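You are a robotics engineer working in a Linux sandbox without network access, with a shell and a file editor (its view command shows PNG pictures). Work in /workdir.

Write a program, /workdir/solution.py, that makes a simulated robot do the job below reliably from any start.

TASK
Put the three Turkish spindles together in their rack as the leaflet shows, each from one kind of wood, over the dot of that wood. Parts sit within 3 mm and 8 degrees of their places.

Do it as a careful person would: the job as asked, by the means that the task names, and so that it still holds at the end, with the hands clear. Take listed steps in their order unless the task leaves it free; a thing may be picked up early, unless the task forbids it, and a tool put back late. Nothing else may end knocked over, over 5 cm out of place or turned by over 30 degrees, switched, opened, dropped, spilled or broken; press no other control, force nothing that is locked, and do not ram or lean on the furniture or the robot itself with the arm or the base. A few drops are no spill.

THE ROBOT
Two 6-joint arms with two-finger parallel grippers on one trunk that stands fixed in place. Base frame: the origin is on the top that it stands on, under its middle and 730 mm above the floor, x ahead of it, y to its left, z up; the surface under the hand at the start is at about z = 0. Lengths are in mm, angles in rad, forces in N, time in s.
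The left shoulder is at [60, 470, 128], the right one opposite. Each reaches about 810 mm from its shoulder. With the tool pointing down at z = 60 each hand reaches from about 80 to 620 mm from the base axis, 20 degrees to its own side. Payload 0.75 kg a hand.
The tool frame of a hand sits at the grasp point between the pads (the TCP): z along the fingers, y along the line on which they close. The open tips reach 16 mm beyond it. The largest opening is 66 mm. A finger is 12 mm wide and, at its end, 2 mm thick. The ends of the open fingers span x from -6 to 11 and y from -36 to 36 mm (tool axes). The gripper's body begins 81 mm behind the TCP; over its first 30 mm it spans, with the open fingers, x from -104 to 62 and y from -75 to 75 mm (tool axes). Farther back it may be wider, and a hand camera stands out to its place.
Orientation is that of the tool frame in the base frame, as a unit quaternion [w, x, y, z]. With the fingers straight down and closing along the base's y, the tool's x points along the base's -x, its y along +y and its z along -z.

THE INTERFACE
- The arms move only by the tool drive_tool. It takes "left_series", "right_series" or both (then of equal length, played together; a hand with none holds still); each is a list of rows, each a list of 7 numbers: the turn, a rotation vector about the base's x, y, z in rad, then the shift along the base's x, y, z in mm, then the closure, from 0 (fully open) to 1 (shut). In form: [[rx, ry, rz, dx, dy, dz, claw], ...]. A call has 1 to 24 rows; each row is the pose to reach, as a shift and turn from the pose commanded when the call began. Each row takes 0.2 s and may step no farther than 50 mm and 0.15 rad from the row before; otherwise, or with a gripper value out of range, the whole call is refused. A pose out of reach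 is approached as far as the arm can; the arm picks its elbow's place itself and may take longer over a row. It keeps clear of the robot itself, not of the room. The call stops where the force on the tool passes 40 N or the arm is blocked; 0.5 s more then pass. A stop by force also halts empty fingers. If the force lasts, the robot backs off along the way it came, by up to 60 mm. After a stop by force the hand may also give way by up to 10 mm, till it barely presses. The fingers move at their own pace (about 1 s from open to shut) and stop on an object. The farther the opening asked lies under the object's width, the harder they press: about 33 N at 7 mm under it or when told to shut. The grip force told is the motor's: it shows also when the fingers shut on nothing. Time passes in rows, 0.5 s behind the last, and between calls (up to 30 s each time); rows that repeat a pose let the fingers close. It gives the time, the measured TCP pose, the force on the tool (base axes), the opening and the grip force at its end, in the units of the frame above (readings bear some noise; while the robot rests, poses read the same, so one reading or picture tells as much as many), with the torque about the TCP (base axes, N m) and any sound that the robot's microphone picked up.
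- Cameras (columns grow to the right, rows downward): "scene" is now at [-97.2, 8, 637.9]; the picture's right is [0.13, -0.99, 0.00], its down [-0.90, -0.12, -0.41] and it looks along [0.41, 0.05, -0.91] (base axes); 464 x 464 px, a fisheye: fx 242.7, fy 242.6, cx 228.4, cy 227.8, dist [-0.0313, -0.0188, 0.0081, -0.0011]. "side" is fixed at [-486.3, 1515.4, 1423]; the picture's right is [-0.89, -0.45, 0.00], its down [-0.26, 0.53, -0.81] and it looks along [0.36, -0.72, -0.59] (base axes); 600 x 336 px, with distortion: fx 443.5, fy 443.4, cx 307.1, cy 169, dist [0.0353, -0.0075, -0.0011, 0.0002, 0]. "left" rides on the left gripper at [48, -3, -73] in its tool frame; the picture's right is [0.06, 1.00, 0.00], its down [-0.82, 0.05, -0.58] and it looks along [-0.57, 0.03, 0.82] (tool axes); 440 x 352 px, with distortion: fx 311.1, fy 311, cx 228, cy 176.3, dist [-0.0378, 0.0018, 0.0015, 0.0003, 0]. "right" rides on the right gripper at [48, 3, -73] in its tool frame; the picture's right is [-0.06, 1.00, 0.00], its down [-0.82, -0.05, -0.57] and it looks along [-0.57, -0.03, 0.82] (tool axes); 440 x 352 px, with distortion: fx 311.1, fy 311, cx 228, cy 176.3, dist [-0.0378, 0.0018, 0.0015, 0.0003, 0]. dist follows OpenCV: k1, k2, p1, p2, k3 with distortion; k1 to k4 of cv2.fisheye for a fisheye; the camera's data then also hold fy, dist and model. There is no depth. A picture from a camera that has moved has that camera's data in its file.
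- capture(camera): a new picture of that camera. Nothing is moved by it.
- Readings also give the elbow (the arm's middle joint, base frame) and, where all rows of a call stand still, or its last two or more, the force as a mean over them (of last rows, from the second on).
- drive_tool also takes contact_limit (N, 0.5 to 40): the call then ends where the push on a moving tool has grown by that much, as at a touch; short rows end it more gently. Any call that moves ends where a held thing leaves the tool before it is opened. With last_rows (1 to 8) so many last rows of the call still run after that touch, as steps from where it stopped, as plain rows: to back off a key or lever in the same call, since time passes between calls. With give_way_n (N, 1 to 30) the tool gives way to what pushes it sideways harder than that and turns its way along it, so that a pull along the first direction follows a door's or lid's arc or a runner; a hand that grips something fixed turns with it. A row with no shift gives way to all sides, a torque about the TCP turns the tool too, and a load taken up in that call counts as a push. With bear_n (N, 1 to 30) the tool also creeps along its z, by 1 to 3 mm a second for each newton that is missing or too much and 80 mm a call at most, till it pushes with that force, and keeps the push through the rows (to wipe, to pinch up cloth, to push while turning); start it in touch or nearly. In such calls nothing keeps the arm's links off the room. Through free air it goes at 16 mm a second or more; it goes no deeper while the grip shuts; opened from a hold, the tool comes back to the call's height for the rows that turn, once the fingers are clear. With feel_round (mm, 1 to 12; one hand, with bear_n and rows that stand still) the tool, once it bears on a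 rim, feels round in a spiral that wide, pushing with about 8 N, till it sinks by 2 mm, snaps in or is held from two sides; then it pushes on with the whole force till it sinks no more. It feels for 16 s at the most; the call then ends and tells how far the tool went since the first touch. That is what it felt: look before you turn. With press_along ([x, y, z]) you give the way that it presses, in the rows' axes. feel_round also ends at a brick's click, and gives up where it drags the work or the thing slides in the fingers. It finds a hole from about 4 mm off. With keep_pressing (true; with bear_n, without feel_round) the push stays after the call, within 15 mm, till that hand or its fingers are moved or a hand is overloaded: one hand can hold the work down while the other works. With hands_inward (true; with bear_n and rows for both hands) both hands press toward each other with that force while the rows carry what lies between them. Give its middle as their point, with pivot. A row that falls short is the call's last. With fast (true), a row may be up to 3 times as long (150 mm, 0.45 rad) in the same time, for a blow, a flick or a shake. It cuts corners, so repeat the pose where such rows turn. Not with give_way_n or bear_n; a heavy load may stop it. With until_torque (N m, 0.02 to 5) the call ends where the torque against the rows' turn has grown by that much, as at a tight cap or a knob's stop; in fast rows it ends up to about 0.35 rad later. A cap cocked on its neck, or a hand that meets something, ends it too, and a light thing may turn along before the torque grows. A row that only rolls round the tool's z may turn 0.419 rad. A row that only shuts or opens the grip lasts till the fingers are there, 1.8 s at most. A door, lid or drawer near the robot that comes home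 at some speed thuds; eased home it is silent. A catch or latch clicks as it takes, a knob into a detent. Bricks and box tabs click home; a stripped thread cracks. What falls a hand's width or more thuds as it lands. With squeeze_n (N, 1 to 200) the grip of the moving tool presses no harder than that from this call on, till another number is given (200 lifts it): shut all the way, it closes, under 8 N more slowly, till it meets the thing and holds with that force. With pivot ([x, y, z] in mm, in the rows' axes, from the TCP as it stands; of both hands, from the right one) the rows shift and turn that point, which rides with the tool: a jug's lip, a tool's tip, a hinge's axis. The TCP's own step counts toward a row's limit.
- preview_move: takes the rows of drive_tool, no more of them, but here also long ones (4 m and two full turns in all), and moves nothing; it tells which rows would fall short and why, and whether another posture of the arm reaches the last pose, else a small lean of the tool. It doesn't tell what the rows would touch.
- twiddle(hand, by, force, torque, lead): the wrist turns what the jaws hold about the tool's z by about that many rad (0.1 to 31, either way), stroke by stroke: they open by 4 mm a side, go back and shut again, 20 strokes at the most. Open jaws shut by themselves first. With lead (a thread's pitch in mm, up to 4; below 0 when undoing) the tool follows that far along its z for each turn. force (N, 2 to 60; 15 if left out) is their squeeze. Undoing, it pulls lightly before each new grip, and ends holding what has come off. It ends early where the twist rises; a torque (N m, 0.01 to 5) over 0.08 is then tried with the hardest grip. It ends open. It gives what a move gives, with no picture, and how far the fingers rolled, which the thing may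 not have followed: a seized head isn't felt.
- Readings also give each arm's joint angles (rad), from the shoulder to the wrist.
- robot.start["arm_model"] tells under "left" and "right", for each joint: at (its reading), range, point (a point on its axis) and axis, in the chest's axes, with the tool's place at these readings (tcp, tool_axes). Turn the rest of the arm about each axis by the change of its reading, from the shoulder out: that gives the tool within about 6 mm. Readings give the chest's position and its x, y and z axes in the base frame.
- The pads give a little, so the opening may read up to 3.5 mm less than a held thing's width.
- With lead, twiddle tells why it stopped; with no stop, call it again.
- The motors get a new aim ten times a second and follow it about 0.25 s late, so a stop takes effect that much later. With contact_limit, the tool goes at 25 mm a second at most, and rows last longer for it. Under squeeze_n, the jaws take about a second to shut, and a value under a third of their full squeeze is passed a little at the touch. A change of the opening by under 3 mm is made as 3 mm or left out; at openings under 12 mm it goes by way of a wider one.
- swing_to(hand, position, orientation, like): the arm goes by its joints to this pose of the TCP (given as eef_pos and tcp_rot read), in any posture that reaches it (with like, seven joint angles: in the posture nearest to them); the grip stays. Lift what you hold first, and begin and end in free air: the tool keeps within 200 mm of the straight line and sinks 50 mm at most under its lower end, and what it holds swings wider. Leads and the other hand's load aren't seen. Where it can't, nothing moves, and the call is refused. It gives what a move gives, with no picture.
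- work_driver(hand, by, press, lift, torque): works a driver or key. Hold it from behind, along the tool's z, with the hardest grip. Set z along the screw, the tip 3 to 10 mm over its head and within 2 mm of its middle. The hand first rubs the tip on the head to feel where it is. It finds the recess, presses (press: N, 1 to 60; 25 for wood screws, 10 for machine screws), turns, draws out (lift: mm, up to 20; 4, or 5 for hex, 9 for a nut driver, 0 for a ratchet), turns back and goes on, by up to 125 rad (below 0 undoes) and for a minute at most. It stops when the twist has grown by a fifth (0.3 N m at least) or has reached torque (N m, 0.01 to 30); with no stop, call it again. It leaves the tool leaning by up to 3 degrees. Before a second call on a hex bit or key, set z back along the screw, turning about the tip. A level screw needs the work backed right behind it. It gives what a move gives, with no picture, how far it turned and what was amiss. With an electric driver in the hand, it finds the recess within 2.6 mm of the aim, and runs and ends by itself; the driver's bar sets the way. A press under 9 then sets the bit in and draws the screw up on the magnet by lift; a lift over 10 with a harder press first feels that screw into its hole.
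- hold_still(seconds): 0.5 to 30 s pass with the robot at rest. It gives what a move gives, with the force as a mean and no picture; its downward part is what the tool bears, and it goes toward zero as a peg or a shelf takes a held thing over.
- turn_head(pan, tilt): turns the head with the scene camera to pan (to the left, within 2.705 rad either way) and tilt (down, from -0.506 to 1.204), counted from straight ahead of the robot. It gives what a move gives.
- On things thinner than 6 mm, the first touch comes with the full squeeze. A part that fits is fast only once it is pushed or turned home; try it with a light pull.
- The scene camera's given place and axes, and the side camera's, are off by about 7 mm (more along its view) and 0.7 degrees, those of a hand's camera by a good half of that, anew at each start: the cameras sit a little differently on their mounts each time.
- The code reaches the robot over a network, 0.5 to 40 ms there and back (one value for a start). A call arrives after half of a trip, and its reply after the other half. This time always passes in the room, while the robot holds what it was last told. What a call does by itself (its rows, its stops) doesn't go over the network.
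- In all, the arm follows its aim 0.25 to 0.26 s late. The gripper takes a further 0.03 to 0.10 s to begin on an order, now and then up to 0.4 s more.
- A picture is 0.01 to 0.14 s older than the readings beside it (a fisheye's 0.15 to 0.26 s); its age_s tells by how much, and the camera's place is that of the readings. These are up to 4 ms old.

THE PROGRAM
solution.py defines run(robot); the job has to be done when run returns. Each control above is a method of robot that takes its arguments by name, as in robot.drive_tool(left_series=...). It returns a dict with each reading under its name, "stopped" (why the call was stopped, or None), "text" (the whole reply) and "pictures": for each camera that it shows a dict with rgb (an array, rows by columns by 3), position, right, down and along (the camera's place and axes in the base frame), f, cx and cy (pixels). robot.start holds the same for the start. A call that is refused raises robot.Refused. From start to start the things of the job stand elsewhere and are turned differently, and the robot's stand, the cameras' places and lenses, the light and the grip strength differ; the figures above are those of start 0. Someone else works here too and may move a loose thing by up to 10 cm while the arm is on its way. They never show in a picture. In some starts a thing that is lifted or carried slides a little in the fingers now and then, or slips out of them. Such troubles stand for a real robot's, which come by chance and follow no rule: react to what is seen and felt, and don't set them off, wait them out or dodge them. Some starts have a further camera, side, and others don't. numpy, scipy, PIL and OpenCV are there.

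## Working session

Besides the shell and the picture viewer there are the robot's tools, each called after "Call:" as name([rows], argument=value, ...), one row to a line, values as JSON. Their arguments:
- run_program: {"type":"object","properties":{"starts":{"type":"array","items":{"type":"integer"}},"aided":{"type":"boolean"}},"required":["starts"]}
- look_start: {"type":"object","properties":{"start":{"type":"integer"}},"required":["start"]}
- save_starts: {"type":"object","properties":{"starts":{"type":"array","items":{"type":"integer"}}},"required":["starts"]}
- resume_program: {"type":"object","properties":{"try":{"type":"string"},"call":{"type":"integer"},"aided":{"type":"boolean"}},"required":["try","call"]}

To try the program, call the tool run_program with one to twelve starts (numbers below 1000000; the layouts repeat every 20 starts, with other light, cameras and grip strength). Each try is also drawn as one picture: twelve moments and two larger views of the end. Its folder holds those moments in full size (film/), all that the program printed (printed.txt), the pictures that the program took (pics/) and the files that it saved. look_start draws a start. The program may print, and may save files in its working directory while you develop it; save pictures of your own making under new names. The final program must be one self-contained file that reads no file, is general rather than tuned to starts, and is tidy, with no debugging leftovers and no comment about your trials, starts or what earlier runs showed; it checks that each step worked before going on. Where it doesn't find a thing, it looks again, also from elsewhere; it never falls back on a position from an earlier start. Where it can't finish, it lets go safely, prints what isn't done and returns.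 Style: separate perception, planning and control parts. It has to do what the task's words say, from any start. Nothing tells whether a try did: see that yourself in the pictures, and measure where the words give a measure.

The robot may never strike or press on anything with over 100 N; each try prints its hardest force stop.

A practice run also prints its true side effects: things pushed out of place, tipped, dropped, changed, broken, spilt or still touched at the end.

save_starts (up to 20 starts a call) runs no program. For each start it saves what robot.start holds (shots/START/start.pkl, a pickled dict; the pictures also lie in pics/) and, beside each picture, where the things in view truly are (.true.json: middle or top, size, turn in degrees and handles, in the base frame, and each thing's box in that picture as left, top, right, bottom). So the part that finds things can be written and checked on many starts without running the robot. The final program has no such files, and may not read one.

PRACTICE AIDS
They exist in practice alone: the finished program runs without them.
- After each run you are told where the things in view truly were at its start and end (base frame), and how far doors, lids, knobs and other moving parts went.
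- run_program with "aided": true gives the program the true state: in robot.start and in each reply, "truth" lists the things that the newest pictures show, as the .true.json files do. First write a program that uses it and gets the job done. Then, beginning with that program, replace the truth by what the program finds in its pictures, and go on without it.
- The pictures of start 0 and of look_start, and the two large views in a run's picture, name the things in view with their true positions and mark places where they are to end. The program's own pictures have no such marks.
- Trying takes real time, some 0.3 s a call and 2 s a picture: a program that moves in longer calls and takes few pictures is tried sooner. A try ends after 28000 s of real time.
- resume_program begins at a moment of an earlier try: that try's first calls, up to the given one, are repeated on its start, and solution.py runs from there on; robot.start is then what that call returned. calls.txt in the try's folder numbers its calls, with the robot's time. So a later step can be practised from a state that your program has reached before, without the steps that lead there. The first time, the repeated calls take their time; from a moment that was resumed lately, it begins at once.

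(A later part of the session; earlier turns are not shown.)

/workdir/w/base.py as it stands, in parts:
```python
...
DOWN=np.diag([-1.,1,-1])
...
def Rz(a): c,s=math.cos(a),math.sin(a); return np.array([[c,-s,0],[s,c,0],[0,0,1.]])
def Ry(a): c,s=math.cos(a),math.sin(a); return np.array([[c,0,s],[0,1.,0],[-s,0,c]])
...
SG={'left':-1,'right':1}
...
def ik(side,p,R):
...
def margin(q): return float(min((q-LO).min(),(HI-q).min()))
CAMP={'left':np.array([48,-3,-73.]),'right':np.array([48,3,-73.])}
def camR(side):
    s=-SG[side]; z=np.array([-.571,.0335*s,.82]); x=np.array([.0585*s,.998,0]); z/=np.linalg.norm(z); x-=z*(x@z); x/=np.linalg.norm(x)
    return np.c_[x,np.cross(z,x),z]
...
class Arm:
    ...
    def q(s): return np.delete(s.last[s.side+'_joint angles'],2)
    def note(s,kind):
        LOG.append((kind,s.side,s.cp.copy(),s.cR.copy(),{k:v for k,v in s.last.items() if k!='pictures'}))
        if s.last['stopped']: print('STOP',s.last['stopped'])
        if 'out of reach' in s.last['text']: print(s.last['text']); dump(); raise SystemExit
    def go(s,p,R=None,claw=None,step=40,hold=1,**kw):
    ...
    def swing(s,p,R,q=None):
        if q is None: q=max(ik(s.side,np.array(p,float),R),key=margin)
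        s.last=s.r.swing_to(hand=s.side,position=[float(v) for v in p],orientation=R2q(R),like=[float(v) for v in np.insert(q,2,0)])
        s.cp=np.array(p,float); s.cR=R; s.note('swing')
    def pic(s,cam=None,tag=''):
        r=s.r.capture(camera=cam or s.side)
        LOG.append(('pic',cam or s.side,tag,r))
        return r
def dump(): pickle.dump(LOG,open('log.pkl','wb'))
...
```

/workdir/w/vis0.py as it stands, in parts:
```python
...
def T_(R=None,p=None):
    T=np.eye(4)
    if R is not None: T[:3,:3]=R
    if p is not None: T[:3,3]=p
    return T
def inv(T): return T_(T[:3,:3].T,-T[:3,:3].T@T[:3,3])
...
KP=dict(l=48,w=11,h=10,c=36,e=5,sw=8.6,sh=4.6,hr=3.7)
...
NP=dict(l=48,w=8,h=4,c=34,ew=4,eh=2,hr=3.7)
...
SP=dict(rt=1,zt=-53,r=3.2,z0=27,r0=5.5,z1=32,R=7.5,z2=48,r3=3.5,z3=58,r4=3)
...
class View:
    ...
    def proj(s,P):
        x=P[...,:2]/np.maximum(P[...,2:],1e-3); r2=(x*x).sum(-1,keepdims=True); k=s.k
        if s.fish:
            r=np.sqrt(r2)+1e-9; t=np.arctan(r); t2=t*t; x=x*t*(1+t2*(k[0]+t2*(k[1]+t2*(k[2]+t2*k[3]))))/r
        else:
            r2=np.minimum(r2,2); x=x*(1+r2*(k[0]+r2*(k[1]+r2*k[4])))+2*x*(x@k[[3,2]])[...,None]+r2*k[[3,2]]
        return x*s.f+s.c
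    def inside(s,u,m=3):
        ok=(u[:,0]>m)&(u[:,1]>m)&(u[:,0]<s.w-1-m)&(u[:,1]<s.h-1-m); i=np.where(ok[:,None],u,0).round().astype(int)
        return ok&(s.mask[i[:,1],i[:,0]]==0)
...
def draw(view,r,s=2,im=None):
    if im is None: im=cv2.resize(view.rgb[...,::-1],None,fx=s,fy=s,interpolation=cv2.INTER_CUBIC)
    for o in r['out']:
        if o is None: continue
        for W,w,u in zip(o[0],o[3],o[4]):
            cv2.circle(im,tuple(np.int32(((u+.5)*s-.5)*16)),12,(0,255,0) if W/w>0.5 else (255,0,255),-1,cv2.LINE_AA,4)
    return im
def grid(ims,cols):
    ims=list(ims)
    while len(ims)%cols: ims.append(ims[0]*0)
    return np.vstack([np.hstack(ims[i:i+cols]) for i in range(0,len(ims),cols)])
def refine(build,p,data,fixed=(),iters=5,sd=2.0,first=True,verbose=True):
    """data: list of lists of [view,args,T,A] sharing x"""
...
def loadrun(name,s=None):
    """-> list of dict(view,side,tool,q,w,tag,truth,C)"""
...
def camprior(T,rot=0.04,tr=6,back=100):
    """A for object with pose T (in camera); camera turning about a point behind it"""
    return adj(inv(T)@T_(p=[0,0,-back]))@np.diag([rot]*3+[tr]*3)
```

View /workdir/w/a.png

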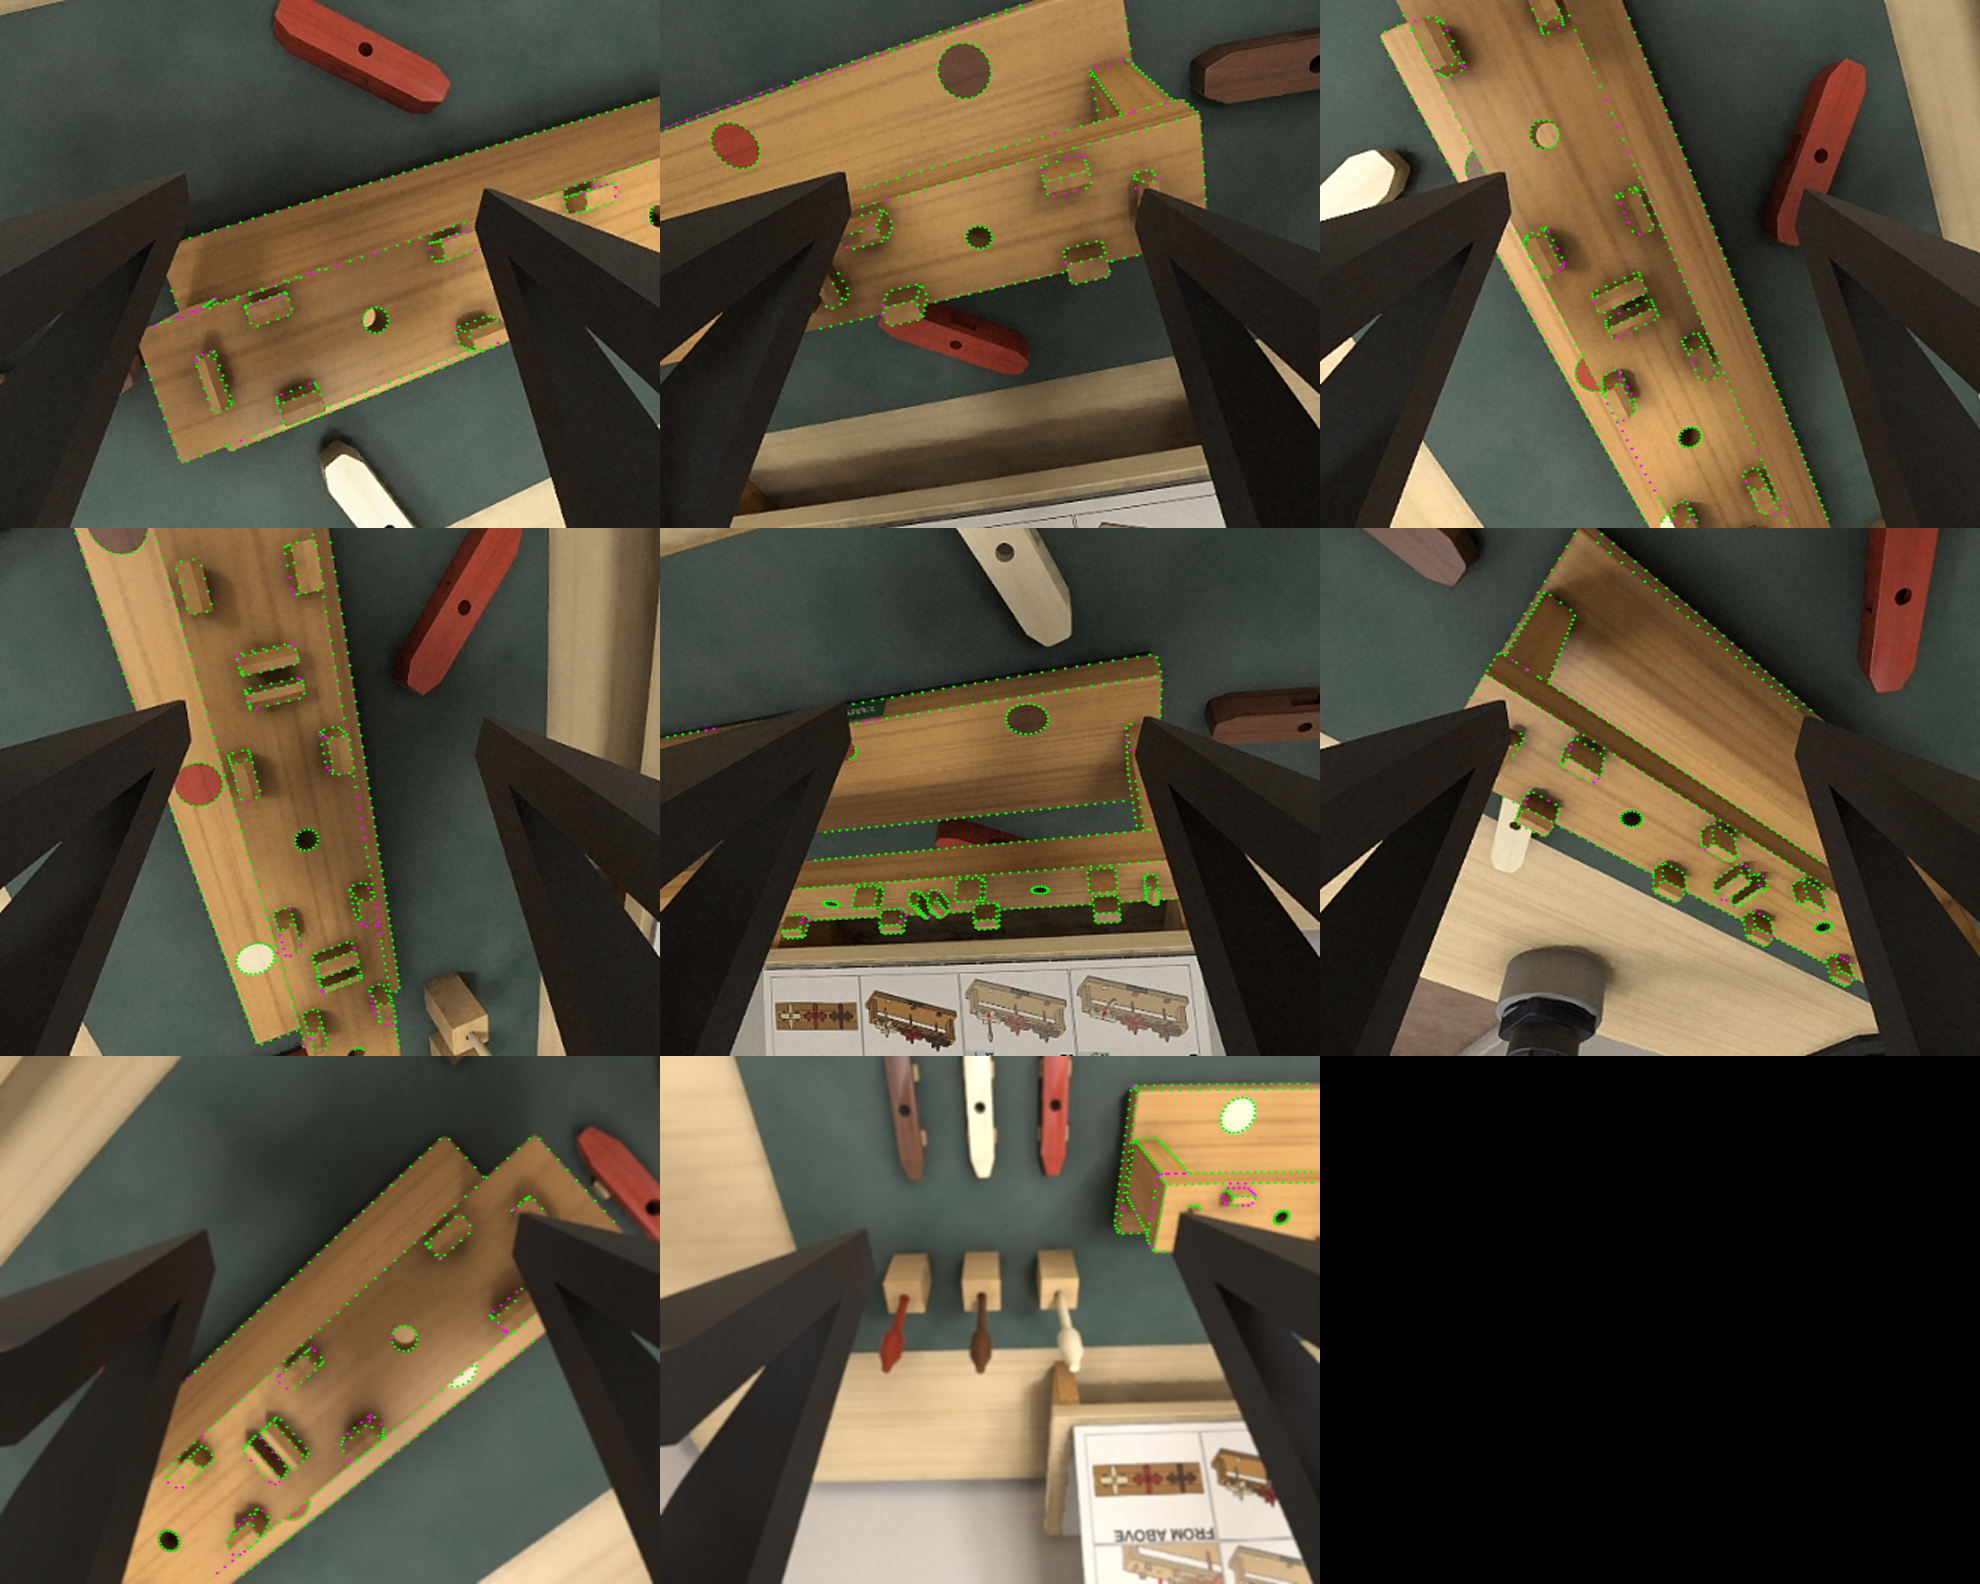

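```bash
cd /workdir; sed -i 's/^RP=.*/RP=dict(W=20,L=180,T=106,th=16,B=24.3,b0=8,pit=112,dx=-34,dr=11,pw=20,pi=162.3,po=178,gi=11.4,go=17.4,g0=24,g1=36,gh=8.8,H=117,hr=4,ei=48.55,eo=53.5,ew=8,eh=5.7,eH=114,bw=50,bl=180)/' w/vis0.py
cat > w/pk.py <<'E'
import sys; sys.path.insert(0,'w')
from vis0 import *
D=loadrun('005_start0')+loadrun('006_start0')
def pose(t):
    return T_(Rz(np.radians(t['yaw']+(90 if 'thin' in t['name'] else 0))),t['centre'])
ims=[]
for kind,build,P,fixed,tags in (('thick',thick,KP,('l',),('thick','rack')),('thin',thin,NP,('l',),('thin',)),('shaft',shaft,SP,('rt','zt','R'),('shaft',))):
    data=[]
    for d in D:
        if d['tag'] not in tags: continue
        for t in d['truth']:
            if kind in t['name']:
                T=inv(d['tool']@d['C'])@pose(t); u=d['v'].proj(T[None,:3,3])
                if T[2,3]<230 and d['v'].inside(u,25)[0] and (kind!='thin' or 'maple' in t['name'] or 'walnut' in t['name']): data.append([[d['v'],(),T,camprior(T,0.03,5)]])
    p,rs=refine(build,P,data,fixed=fixed,iters=3,verbose=False)
    p,rs=refine(build,p,[d for d,r in zip(data,rs) if r['sup'][0]>0.6],fixed=fixed,iters=6,verbose=False) if 0 else (p,rs)
    p,rs=refine(build,p,data,fixed=fixed,iters=6,verbose=False)
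    print(kind,{k:round(v,2) for k,v in p.items()},[round(float(r['sup'][0]),2) for r in rs])
    for d,r in list(zip(data,rs))[:7]:
        im=draw(d[0][0],r,2); u=d[0][0].proj(r['T'][0][:3,3])*2
        ims.append(cv2.getRectSubPix(im,(400,400),tuple(map(float,u))))
cv2.imwrite('w/a.png',grid(ims,5))
E
python3 w/pk.py
```

```text
sd {'w': 0.05, 'h': 0.08, 'c': 0.16, 'e': 0.15, 'sw': 0.15, 'sh': 0.15, 'hr': 0.06}
sd {'w': 0.05, 'h': 0.08, 'c': 0.15, 'e': 0.15, 'sw': 0.15, 'sh': 0.15, 'hr': 0.06}
thick {'l': 48, 'w': 10.94, 'h': 9.81, 'c': 37.5, 'e': 5.74, 'sw': 8.52, 'sh': 4.25, 'hr': 3.64} [0.77, 0.86, 0.86, 0.84, 0.81]
sd {'w': 0.04, 'h': 0.05, 'c': 0.27, 'ew': 0.11, 'eh': 0.14, 'hr': 0.05}
sd {'w': 0.04, 'h': 0.05, 'c': 0.27, 'ew': 0.11, 'eh': 0.14, 'hr': 0.05}
thin {'l': 48, 'w': 8.08, 'h': 3.89, 'c': 34.16, 'ew': 3.92, 'eh': 2.1, 'hr': 3.82} [0.82, 0.84, 0.81, 0.83, 0.85, 0.85, 0.85, 0.84]
sd {'r': 0.05, 'z0': 1.81, 'r0': 0.92, 'z1': 0.67, 'z2': 0.47, 'r3': 0.3, 'z3': 0.91, 'r4': 0.15}
sd {'r': 0.05, 'z0': 1.8, 'r0': 0.93, 'z1': 0.68, 'z2': 0.47, 'r3': 0.3, 'z3': 0.91, 'r4': 0.15}
shaft {'rt': 1, 'zt': -53, 'r': 3.28, 'z0': 27.15, 'r0': 5.13, 'z1': 32.05, 'R': 7.5, 'z2': 48.24, 'r3': 3.67, 'z3': 57.59, 'r4': 2.81} [0.69, 0.73, 0.72, 0.75, 0.38, 0.66]
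```

View /workdir/w/a.png

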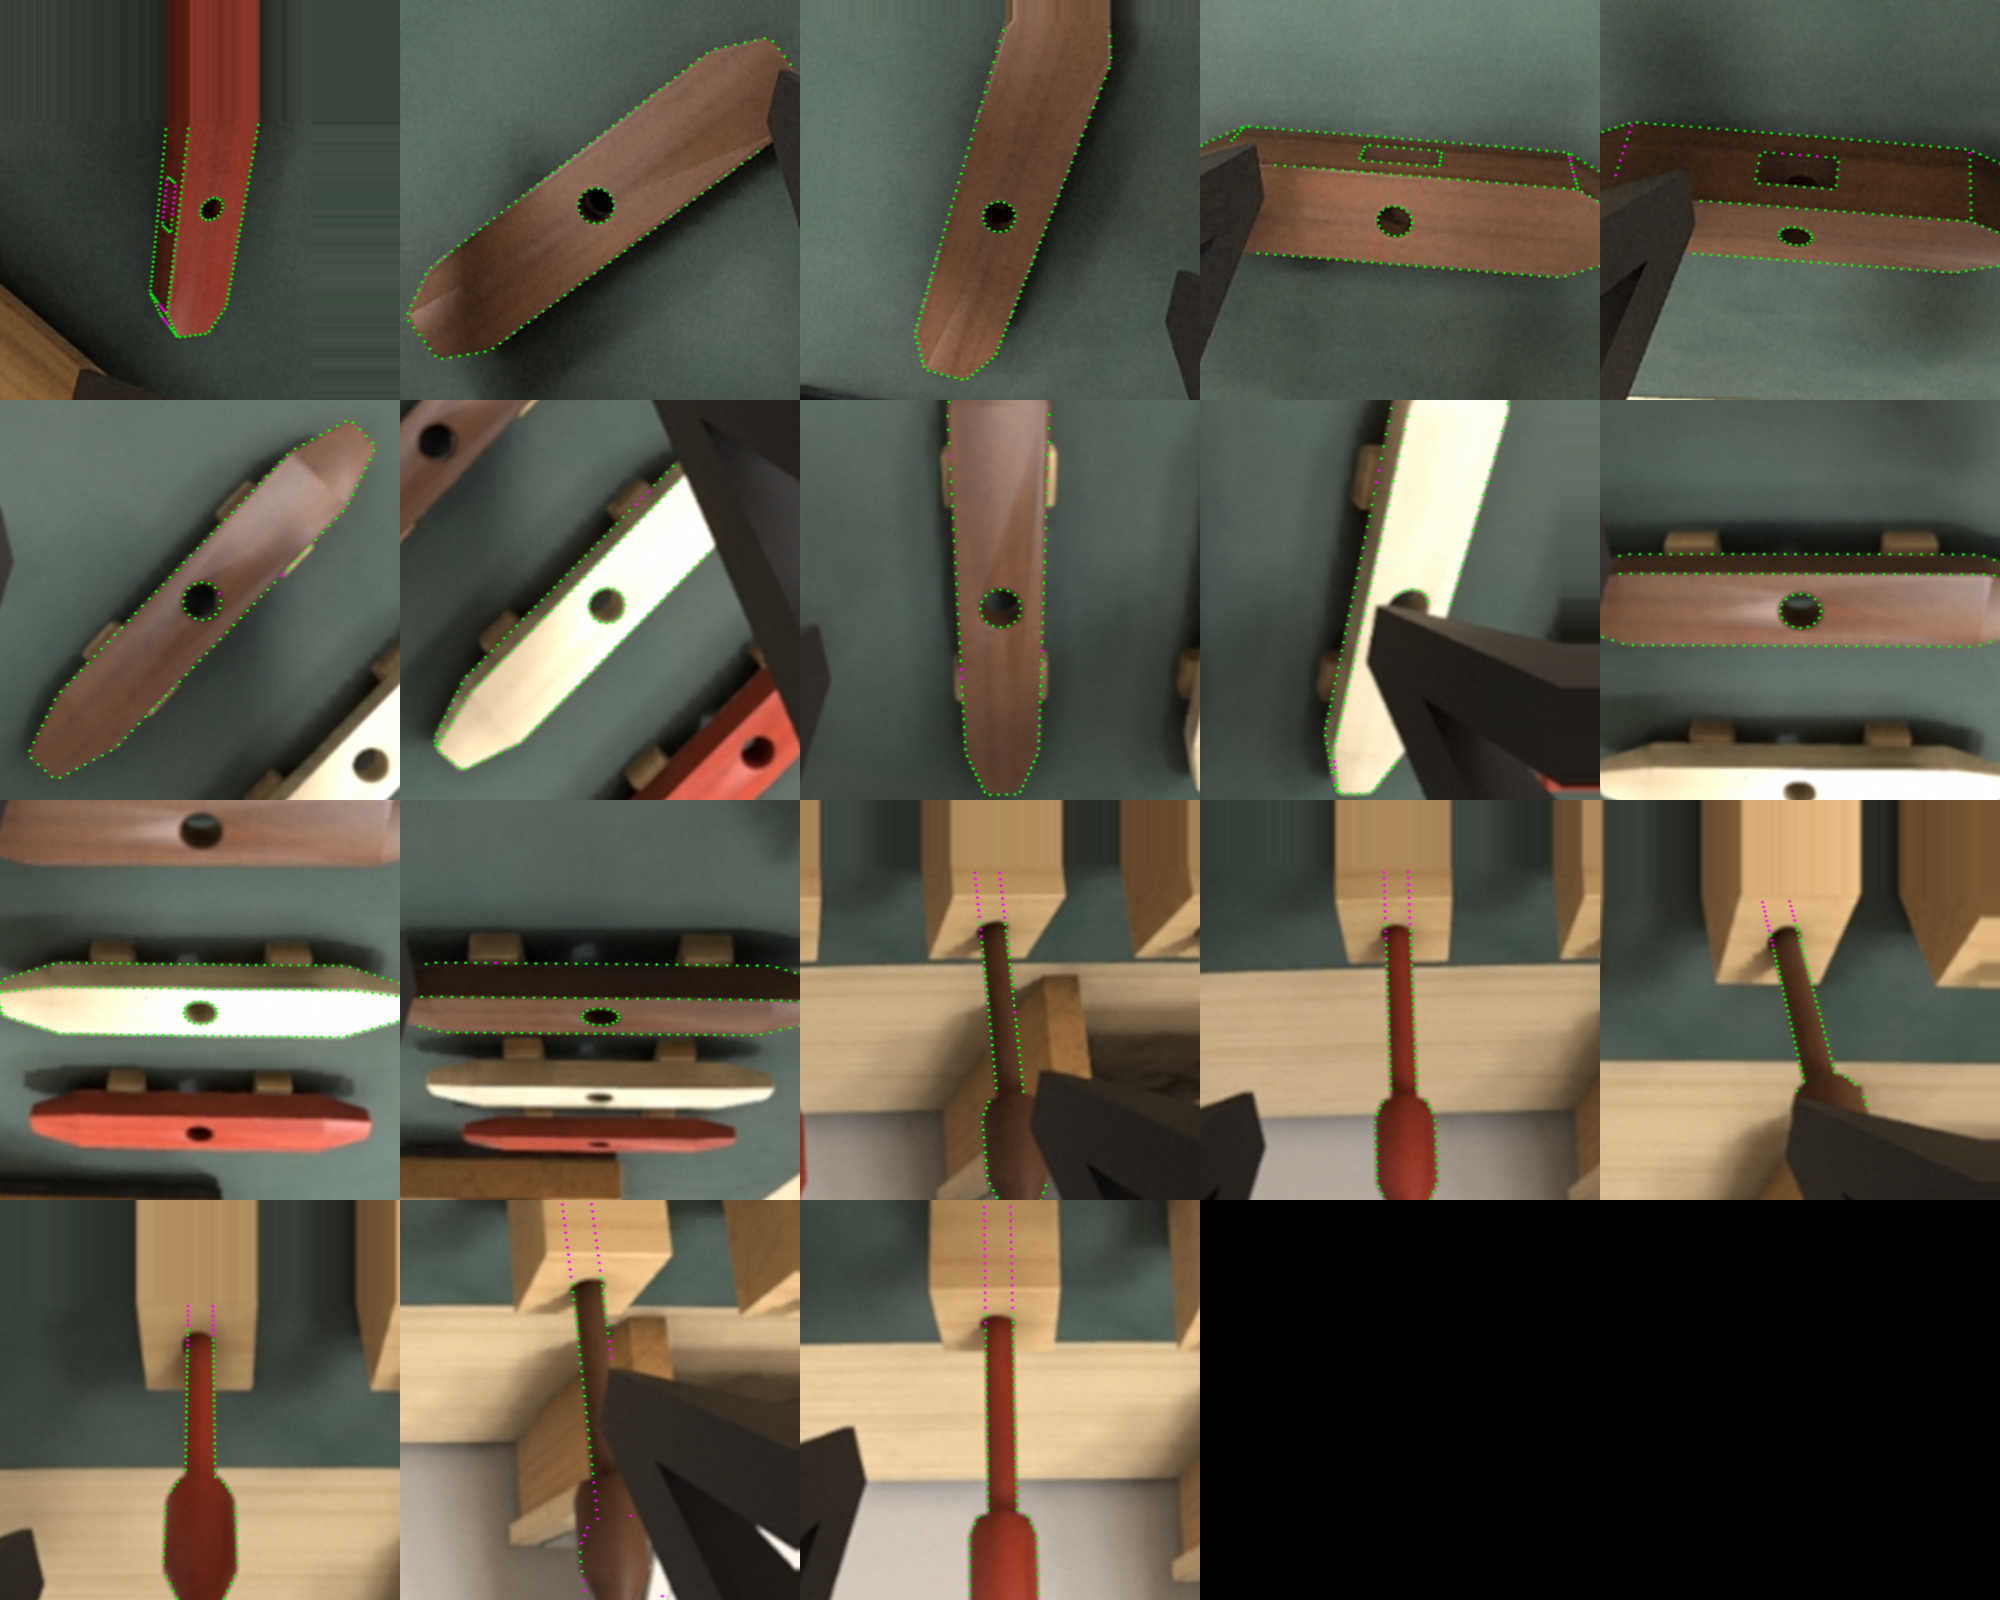

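```bash
cd /workdir; sed -i 's/^KP=.*/KP=dict(l=48,w=11,h=10,c=37.6,e=5.8,sw=8.45,sh=4.35,hr=3.65)/; s/^NP=.*/NP=dict(l=48,w=8,h=4,c=34,ew=4,eh=2.1,hr=3.8)/; s/^SP=.*/SP=dict(rt=1,zt=-53,r=3.25,z0=27,r0=5.2,z1=32,R=7.5,z2=48.2,r3=3.65,z3=57.6,r4=2.8)/' w/vis0.py
cat w/base.py > solution.py; cat >> solution.py <<'E'
def tilt(side,p,az,th,roll=0):
    return Rz(az)@Ry(-th)@DOWN@Rz(roll)
def run(robot):
    yc=[t for t in robot.start['truth'] if t['name']=='spindle rack'][0]['centre'][1]
    A={s:Arm(robot,s) for s in SG}; rng=np.random.default_rng(1)
    for s in SG: A[s].swing([300,-400*SG[s],300],DOWN)
    for side in SG:
        a=A[side]; sg=SG[side]; n=0
        while n<14:
            az=rng.uniform(-0.3,1.6)*sg; th=rng.uniform(0,0.9); R=tilt(side,0,az,th,rng.choice([0,0,1.2,-1.2]))
            t=np.array([315,yc-sg*rng.uniform(-60,150),100]); z=(R@camR(side))[:,2]
            if z[2]>-0.4: continue
            p=t-z*rng.uniform(150,220)-R@CAMP[side]
            pts=np.array([[0,36,16],[0,-36,16]]+[[i,j,-81] for i in(-104,62) for j in (-75,75)])@R.T+p
            qs=[q for q in ik(side,p,R) if margin(q)>0.15 and q[4]>0.3]
            if pts[:,2].min()<160 or not qs or pts[:,0].max()>480 or p[0]<150: continue
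            try: a.swing(p,R,qs[0])
            except robot.Refused: continue
            a.pic(tag='far'); n+=1
        p=np.array([270,yc-sg*130,165.]); R=tilt(side,0,sg*0.5,0.3)
        a.swing(p+[0,0,30],R); a.go(p,R); a.pic(tag='step')
        a.last=robot.hold_still(seconds=2); a.note('hold'); a.pic(tag='step')
        a.last=robot.hold_still(seconds=5); a.note('hold'); a.pic(tag='step')
        for k in range(3):
            for d in (2,4,8,4,2,0,-4,-8,0):
                a.go(p+d*np.eye(3)[k],R,hold=2)
                if d in (8,-8,0,2): a.pic(tag='step')
        a.swing([300,-400*sg,300],DOWN)
    dump()
E
```

```text
(no output)
```

Call:
run_program(starts=[0,1,2,5], aided=true)

```text
start 0: the program ran to its end; ended at 131 s after 164 calls; force stops 0; side effects: none; picture: runs/007_start0/film.png
truly, at the start (base frame, mm): walnut thick arm middle [320.0, 277.0, 19.0], turned 84.0 degrees; walnut thin arm middle [275.0, -310.0, 19.0], turned -90.0 degrees; walnut shaft middle [406.0, -264.0, 72.0], turned -90.0 degrees; padauk thick arm middle [431.0, 74.0, 19.0], turned -131.0 degrees; padauk thin arm middle [275.0, -210.0, 19.0], turned -90.0 degrees; padauk shaft middle [404.0, -324.0, 72.0], turned -90.0 degrees; maple thick arm middle [195.0, 140.0, 19.0], turned 18.0 degrees; maple thin arm middle [275.0, -260.0, 19.0], turned -90.0 degrees; maple shaft middle [406.0, -204.0, 72.0], turned -90.0 degrees; spindle rack middle [315.0, 20.0, 68.0], turned -90.0 degrees; spindle rack kit board middle [335.0, 20.0, 27.0], turned -90.0 degrees; spindle rack leaflet middle [621.0, 20.0, 213.0], turned -90.0 degrees
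truly, at the end (base frame, mm): walnut thick arm middle [320.0, 277.0, 19.0], turned 84.0 degrees; walnut thin arm middle [275.0, -310.0, 19.0], turned -90.0 degrees; walnut shaft middle [406.0, -264.0, 72.0], turned -90.0 degrees; padauk thick arm middle [431.0, 74.0, 19.0], turned -131.0 degrees; padauk thin arm middle [275.0, -210.0, 19.0], turned -90.0 degrees; padauk shaft middle [404.0, -324.0, 72.0], turned -90.0 degrees; maple thick arm middle [195.0, 140.0, 19.0], turned 18.0 degrees; maple thin arm middle [275.0, -260.0, 19.0], turned -90.0 degrees; maple shaft middle [406.0, -204.0, 72.0], turned -90.0 degrees

start 1: the program ran to its end; ended at 135 s after 164 calls; force stops 0; side effects: none; picture: runs/007_start1/film.png
truly, at the start (base frame, mm): walnut thick arm middle [184.0, 293.0, 19.0], turned 48.0 degrees; walnut thin arm middle [275.0, -310.0, 19.0], turned -90.0 degrees; walnut shaft middle [406.0, -264.0, 72.0], turned -90.0 degrees; padauk thick arm middle [171.0, 192.0, 19.0], turned 137.0 degrees; padauk thin arm middle [275.0, -210.0, 19.0], turned -90.0 degrees; padauk shaft middle [404.0, -324.0, 72.0], turned -90.0 degrees; maple thick arm middle [438.0, 173.0, 19.0], turned 130.0 degrees; maple thin arm middle [275.0, -260.0, 19.0], turned -90.0 degrees; maple shaft middle [406.0, -204.0, 72.0], turned -90.0 degrees; spindle rack middle [315.0, 20.0, 68.0], turned -90.0 degrees; spindle rack kit board middle [335.0, 20.0, 27.0], turned -90.0 degrees; spindle rack leaflet middle [621.0, 20.0, 213.0], turned -90.0 degrees
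truly, at the end (base frame, mm): walnut thick arm middle [184.0, 293.0, 19.0], turned 48.0 degrees; walnut thin arm middle [275.0, -310.0, 19.0], turned -90.0 degrees; walnut shaft middle [406.0, -264.0, 72.0], turned -90.0 degrees; padauk thick arm middle [171.0, 192.0, 19.0], turned 137.0 degrees; padauk thin arm middle [275.0, -210.0, 19.0], turned -90.0 degrees; padauk shaft middle [404.0, -324.0, 72.0], turned -90.0 degrees; maple thick arm middle [438.0, 173.0, 19.0], turned 130.0 degrees; maple thin arm middle [275.0, -260.0, 19.0], turned -90.0 degrees; maple shaft middle [406.0, -204.0, 72.0], turned -90.0 degrees

start 2: the program ran to its end; ended at 134 s after 164 calls; force stops 0; side effects: none; picture: runs/007_start2/film.png
truly, at the start (base frame, mm): walnut thick arm middle [485.0, 65.0, 19.0], turned 78.0 degrees; walnut thin arm middle [275.0, -360.0, 19.0], turned -90.0 degrees; walnut shaft middle [406.0, -314.0, 72.0], turned -90.0 degrees; padauk thick arm middle [284.0, 328.0, 19.0], turned -65.0 degrees; padauk thin arm middle [275.0, -260.0, 19.0], turned -90.0 degrees; padauk shaft middle [404.0, -374.0, 72.0], turned -90.0 degrees; maple thick arm middle [200.0, 173.0, 19.0], turned -107.0 degrees; maple thin arm middle [275.0, -310.0, 19.0], turned -90.0 degrees; maple shaft middle [406.0, -254.0, 72.0], turned -90.0 degrees; spindle rack middle [315.0, -30.0, 68.0], turned -90.0 degrees; spindle rack kit board middle [335.0, -30.0, 27.0], turned -90.0 degrees; spindle rack leaflet middle [621.0, -30.0, 213.0], turned -90.0 degrees
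truly, at the end (base frame, mm): walnut thick arm middle [485.0, 65.0, 19.0], turned 78.0 degrees; walnut thin arm middle [275.0, -360.0, 19.0], turned -90.0 degrees; walnut shaft middle [406.0, -314.0, 72.0], turned -90.0 degrees; padauk thick arm middle [284.0, 328.0, 19.0], turned -65.0 degrees; padauk thin arm middle [275.0, -260.0, 19.0], turned -90.0 degrees; padauk shaft middle [404.0, -374.0, 72.0], turned -90.0 degrees; maple thick arm middle [200.0, 173.0, 19.0], turned -107.0 degrees; maple thin arm middle [275.0, -310.0, 19.0], turned -90.0 degrees; maple shaft middle [406.0, -254.0, 72.0], turned -90.0 degrees; spindle rack middle [315.0, -30.0, 68.0], turned -90.0 degrees

start 5: the program ran to its end; ended at 134 s after 164 calls; force stops 0; side effects: none; picture: runs/007_start5/film.png
truly, at the start (base frame, mm): walnut thick arm middle [438.0, 268.0, 19.0], turned 90.0 degrees; walnut thin arm middle [275.0, -360.0, 19.0], turned -90.0 degrees; walnut shaft middle [406.0, -314.0, 72.0], turned -90.0 degrees; padauk thick arm middle [445.0, 25.0, 19.0], turned 2.0 degrees; padauk thin arm middle [275.0, -260.0, 19.0], turned -90.0 degrees; padauk shaft middle [404.0, -374.0, 72.0], turned -90.0 degrees; maple thick arm middle [259.0, 297.0, 19.0], turned 48.0 degrees; maple thin arm middle [275.0, -310.0, 19.0], turned -90.0 degrees; maple shaft middle [406.0, -254.0, 72.0], turned -90.0 degrees; spindle rack middle [315.0, -30.0, 68.0], turned -90.0 degrees; spindle rack kit board middle [335.0, -30.0, 27.0], turned -90.0 degrees; spindle rack leaflet middle [621.0, -30.0, 213.0], turned -90.0 degrees
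truly, at the end (base frame, mm): walnut thick arm middle [438.0, 268.0, 19.0], turned 90.0 degrees; walnut thin arm middle [275.0, -360.0, 19.0], turned -90.0 degrees; walnut shaft middle [406.0, -314.0, 72.0], turned -90.0 degrees; padauk thick arm middle [445.0, 25.0, 19.0], turned 2.0 degrees; padauk thin arm middle [275.0, -260.0, 19.0], turned -90.0 degrees; padauk shaft middle [404.0, -374.0, 72.0], turned -90.0 degrees; maple thick arm middle [259.0, 297.0, 19.0], turned 48.0 degrees; maple thin arm middle [275.0, -310.0, 19.0], turned -90.0 degrees; maple shaft middle [406.0, -254.0, 72.0], turned -90.0 degrees; spindle rack middle [315.0, -30.0, 68.0], turned -90.0 degrees
```

```bash
cd /workdir; ls runs; du -sh runs/*; df -h .
```

```text
002_start4
003_start0
004_start0
005_start0
006_start0
007_start0
007_start1
007_start2
007_start5
1.1M	runs/002_start4
4.0M	runs/003_start0
21M	runs/004_start0
19M	runs/005_start0
15M	runs/006_start0
51M	runs/007_start0
52M	runs/007_start1
51M	runs/007_start2
51M	runs/007_start5
Filesystem      Size  Used Avail Use% Mounted on
/dev/vda        252G  1.7G   80G   3% /
```

```bash
cd /workdir; ls; ls w runs; cat w/base.py
```

```text
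pics
runs
shots
solution.py
start0
w
runs:
002_start4
003_start0
004_start0
005_start0
006_start0
007_start0
007_start1
007_start2
007_start5

w:
a.png
b.png
ba.py
base.py
c.png
fing.py
fing2.py
fing3.py
m0.png
m1.png
m2.png
m3.png
m4.png
mont.py
pk.py
rk.py
t1.py
tab.py
vis0.py
zoom.py
import numpy as np, pickle, math, time
from scipy.spatial.transform import Rotation as Rot
DOWN=np.diag([-1.,1,-1])
def q2R(q): return Rot.from_quat([q[1],q[2],q[3],q[0]]).as_matrix()
def R2q(R):
    x,y,z,w=Rot.from_matrix(R).as_quat(); return [float(w),float(x),float(y),float(z)]
def rv(v): return Rot.from_rotvec(v).as_matrix()
def lg(R): return Rot.from_matrix(R).as_rotvec()
def Rz(a): c,s=math.cos(a),math.sin(a); return np.array([[c,-s,0],[s,c,0],[0,0,1.]])
def Ry(a): c,s=math.cos(a),math.sin(a); return np.array([[c,0,s],[0,1.,0],[-s,0,c]])
def Rx(a): c,s=math.cos(a),math.sin(a); return np.array([[1.,0,0],[0,c,-s],[0,s,c]])
SG={'left':-1,'right':1}
UP,BEND,FORE,TOOL=305.94,0.1974,300.,199.7
LO=np.array([-3.054,-1.815,0.3,-3.054,-1.832,-3.054]); HI=np.array([3.054,1.221,3.1,3.054,2.199,3.054])
def sh(side): return np.array([60.,-470*SG[side],128])
def fk(side,q):
    s=SG[side]; A=Rz(s*q[0])
    e=sh(side)+A@Ry(q[1]+BEND)@[0,0,UP]; B=A@Ry(q[1]+q[2]); w=e+B[:,2]*FORE
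    R=B@Rz(s*q[3])@Ry(q[4])@Rz(s*q[5])
    return w+R[:,2]*TOOL,R
def ik(side,p,R):
    s=SG[side]; w=p-R[:,2]*TOOL-sh(side); d=np.linalg.norm(w)
    if d>UP+FORE-0.5 or d<60: return []
    a=math.atan2(w[1],w[0]); r=math.hypot(w[0],w[1])
    e=math.pi-math.acos((UP**2+FORE**2-d*d)/(2*UP*FORE))
    u=math.atan2(r,w[2])-math.acos((UP**2+d*d-FORE**2)/(2*UP*d))
    q2=u-BEND; q3=e+BEND
    M=(Rz(a)@Ry(q2+q3)).T@R; out=[]
    for f in (1,-1):
        out.append(np.array([s*a,q2,q3,s*math.atan2(f*M[1,2],f*M[0,2]),f*math.acos(np.clip(M[2,2],-1,1)),s*math.atan2(f*M[2,1],-f*M[2,0])]))
    return out
def margin(q): return float(min((q-LO).min(),(HI-q).min()))
CAMP={'left':np.array([48,-3,-73.]),'right':np.array([48,3,-73.])}
def camR(side):
    s=-SG[side]; z=np.array([-.571,.0335*s,.82]); x=np.array([.0585*s,.998,0]); z/=np.linalg.norm(z); x-=z*(x@z); x/=np.linalg.norm(x)
    return np.c_[x,np.cross(z,x),z]
LOG=[]
class Arm:
    def __init__(s,robot,side):
        s.r=robot; s.side=side; s.last=robot.start
        s.cp,s.cR=s.pose(); s.claw=0.
    def pose(s):
        return np.array(s.last[s.side+'_eef_pos'],float), q2R(s.last[s.side+'_tcp_rot'])
    def q(s): return np.delete(s.last[s.side+'_joint angles'],2)
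    def note(s,kind):
        LOG.append((kind,s.side,s.cp.copy(),s.cR.copy(),{k:v for k,v in s.last.items() if k!='pictures'}))
        if s.last['stopped']: print('STOP',s.last['stopped'])
        if 'out of reach' in s.last['text']: print(s.last['text']); dump(); raise SystemExit
    def go(s,p,R=None,claw=None,step=40,hold=1,**kw):
        p=np.array(p,float); R=s.cR if R is None else R
        claw=s.claw if claw is None else claw
        while True:
            d=p-s.cp; w=lg(R@s.cR.T)
            n=max(1,int(math.ceil(max(np.linalg.norm(d)/step,np.linalg.norm(w)/0.14))))
            m=min(n,24-hold)
            rows=[[*map(float,w*k/n),*map(float,d*k/n),float(claw)] for k in range(1,m+1)]
            if m==n: rows+= [rows[-1]]*hold
            s.last=s.r.drive_tool(**{s.side+'_series':rows},**kw)
            s.cp=s.cp+d*m/n; s.cR=rv(w*m/n)@s.cR; s.claw=claw
            s.note('move')
            if m==n or s.last['stopped']: break
        return s.last
    def swing(s,p,R,q=None):
        if q is None: q=max(ik(s.side,np.array(p,float),R),key=margin)
        s.last=s.r.swing_to(hand=s.side,position=[float(v) for v in p],orientation=R2q(R),like=[float(v) for v in np.insert(q,2,0)])
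        s.cp=np.array(p,float); s.cR=R; s.note('swing')
    def pic(s,cam=None,tag=''):
        r=s.r.capture(camera=cam or s.side)
        LOG.append(('pic',cam or s.side,tag,r))
        return r
def dump(): pickle.dump(LOG,open('log.pkl','wb'))
def viewpose(side,target,direction,dist,zmin=150):
    z=np.array(direction,float); z/=np.linalg.norm(z); best=None
    x0=np.cross(z,[0.1,0.2,1]); x0/=np.linalg.norm(x0)
    for a in np.radians(np.arange(0,360,10)):
        x=rv(z*a)@x0; R=np.c_[x,np.cross(z,x),z]@camR(side).T
        p=np.array(target)-z*dist-R@CAMP[side]
        pts=np.array([[0,36,16],[0,-36,16]]+[[i,j,-81] for i in(-104,62) for j in (-75,75)])@R.T+p
        if pts[:,2].min()<zmin: continue
        for q in ik(side,p,R):
            m=min(margin(q),abs(q[4]),0.6)-0.02*abs(q[3])
            if best is None or m>best[0]: best=(m,p,R,q)
    return best
```

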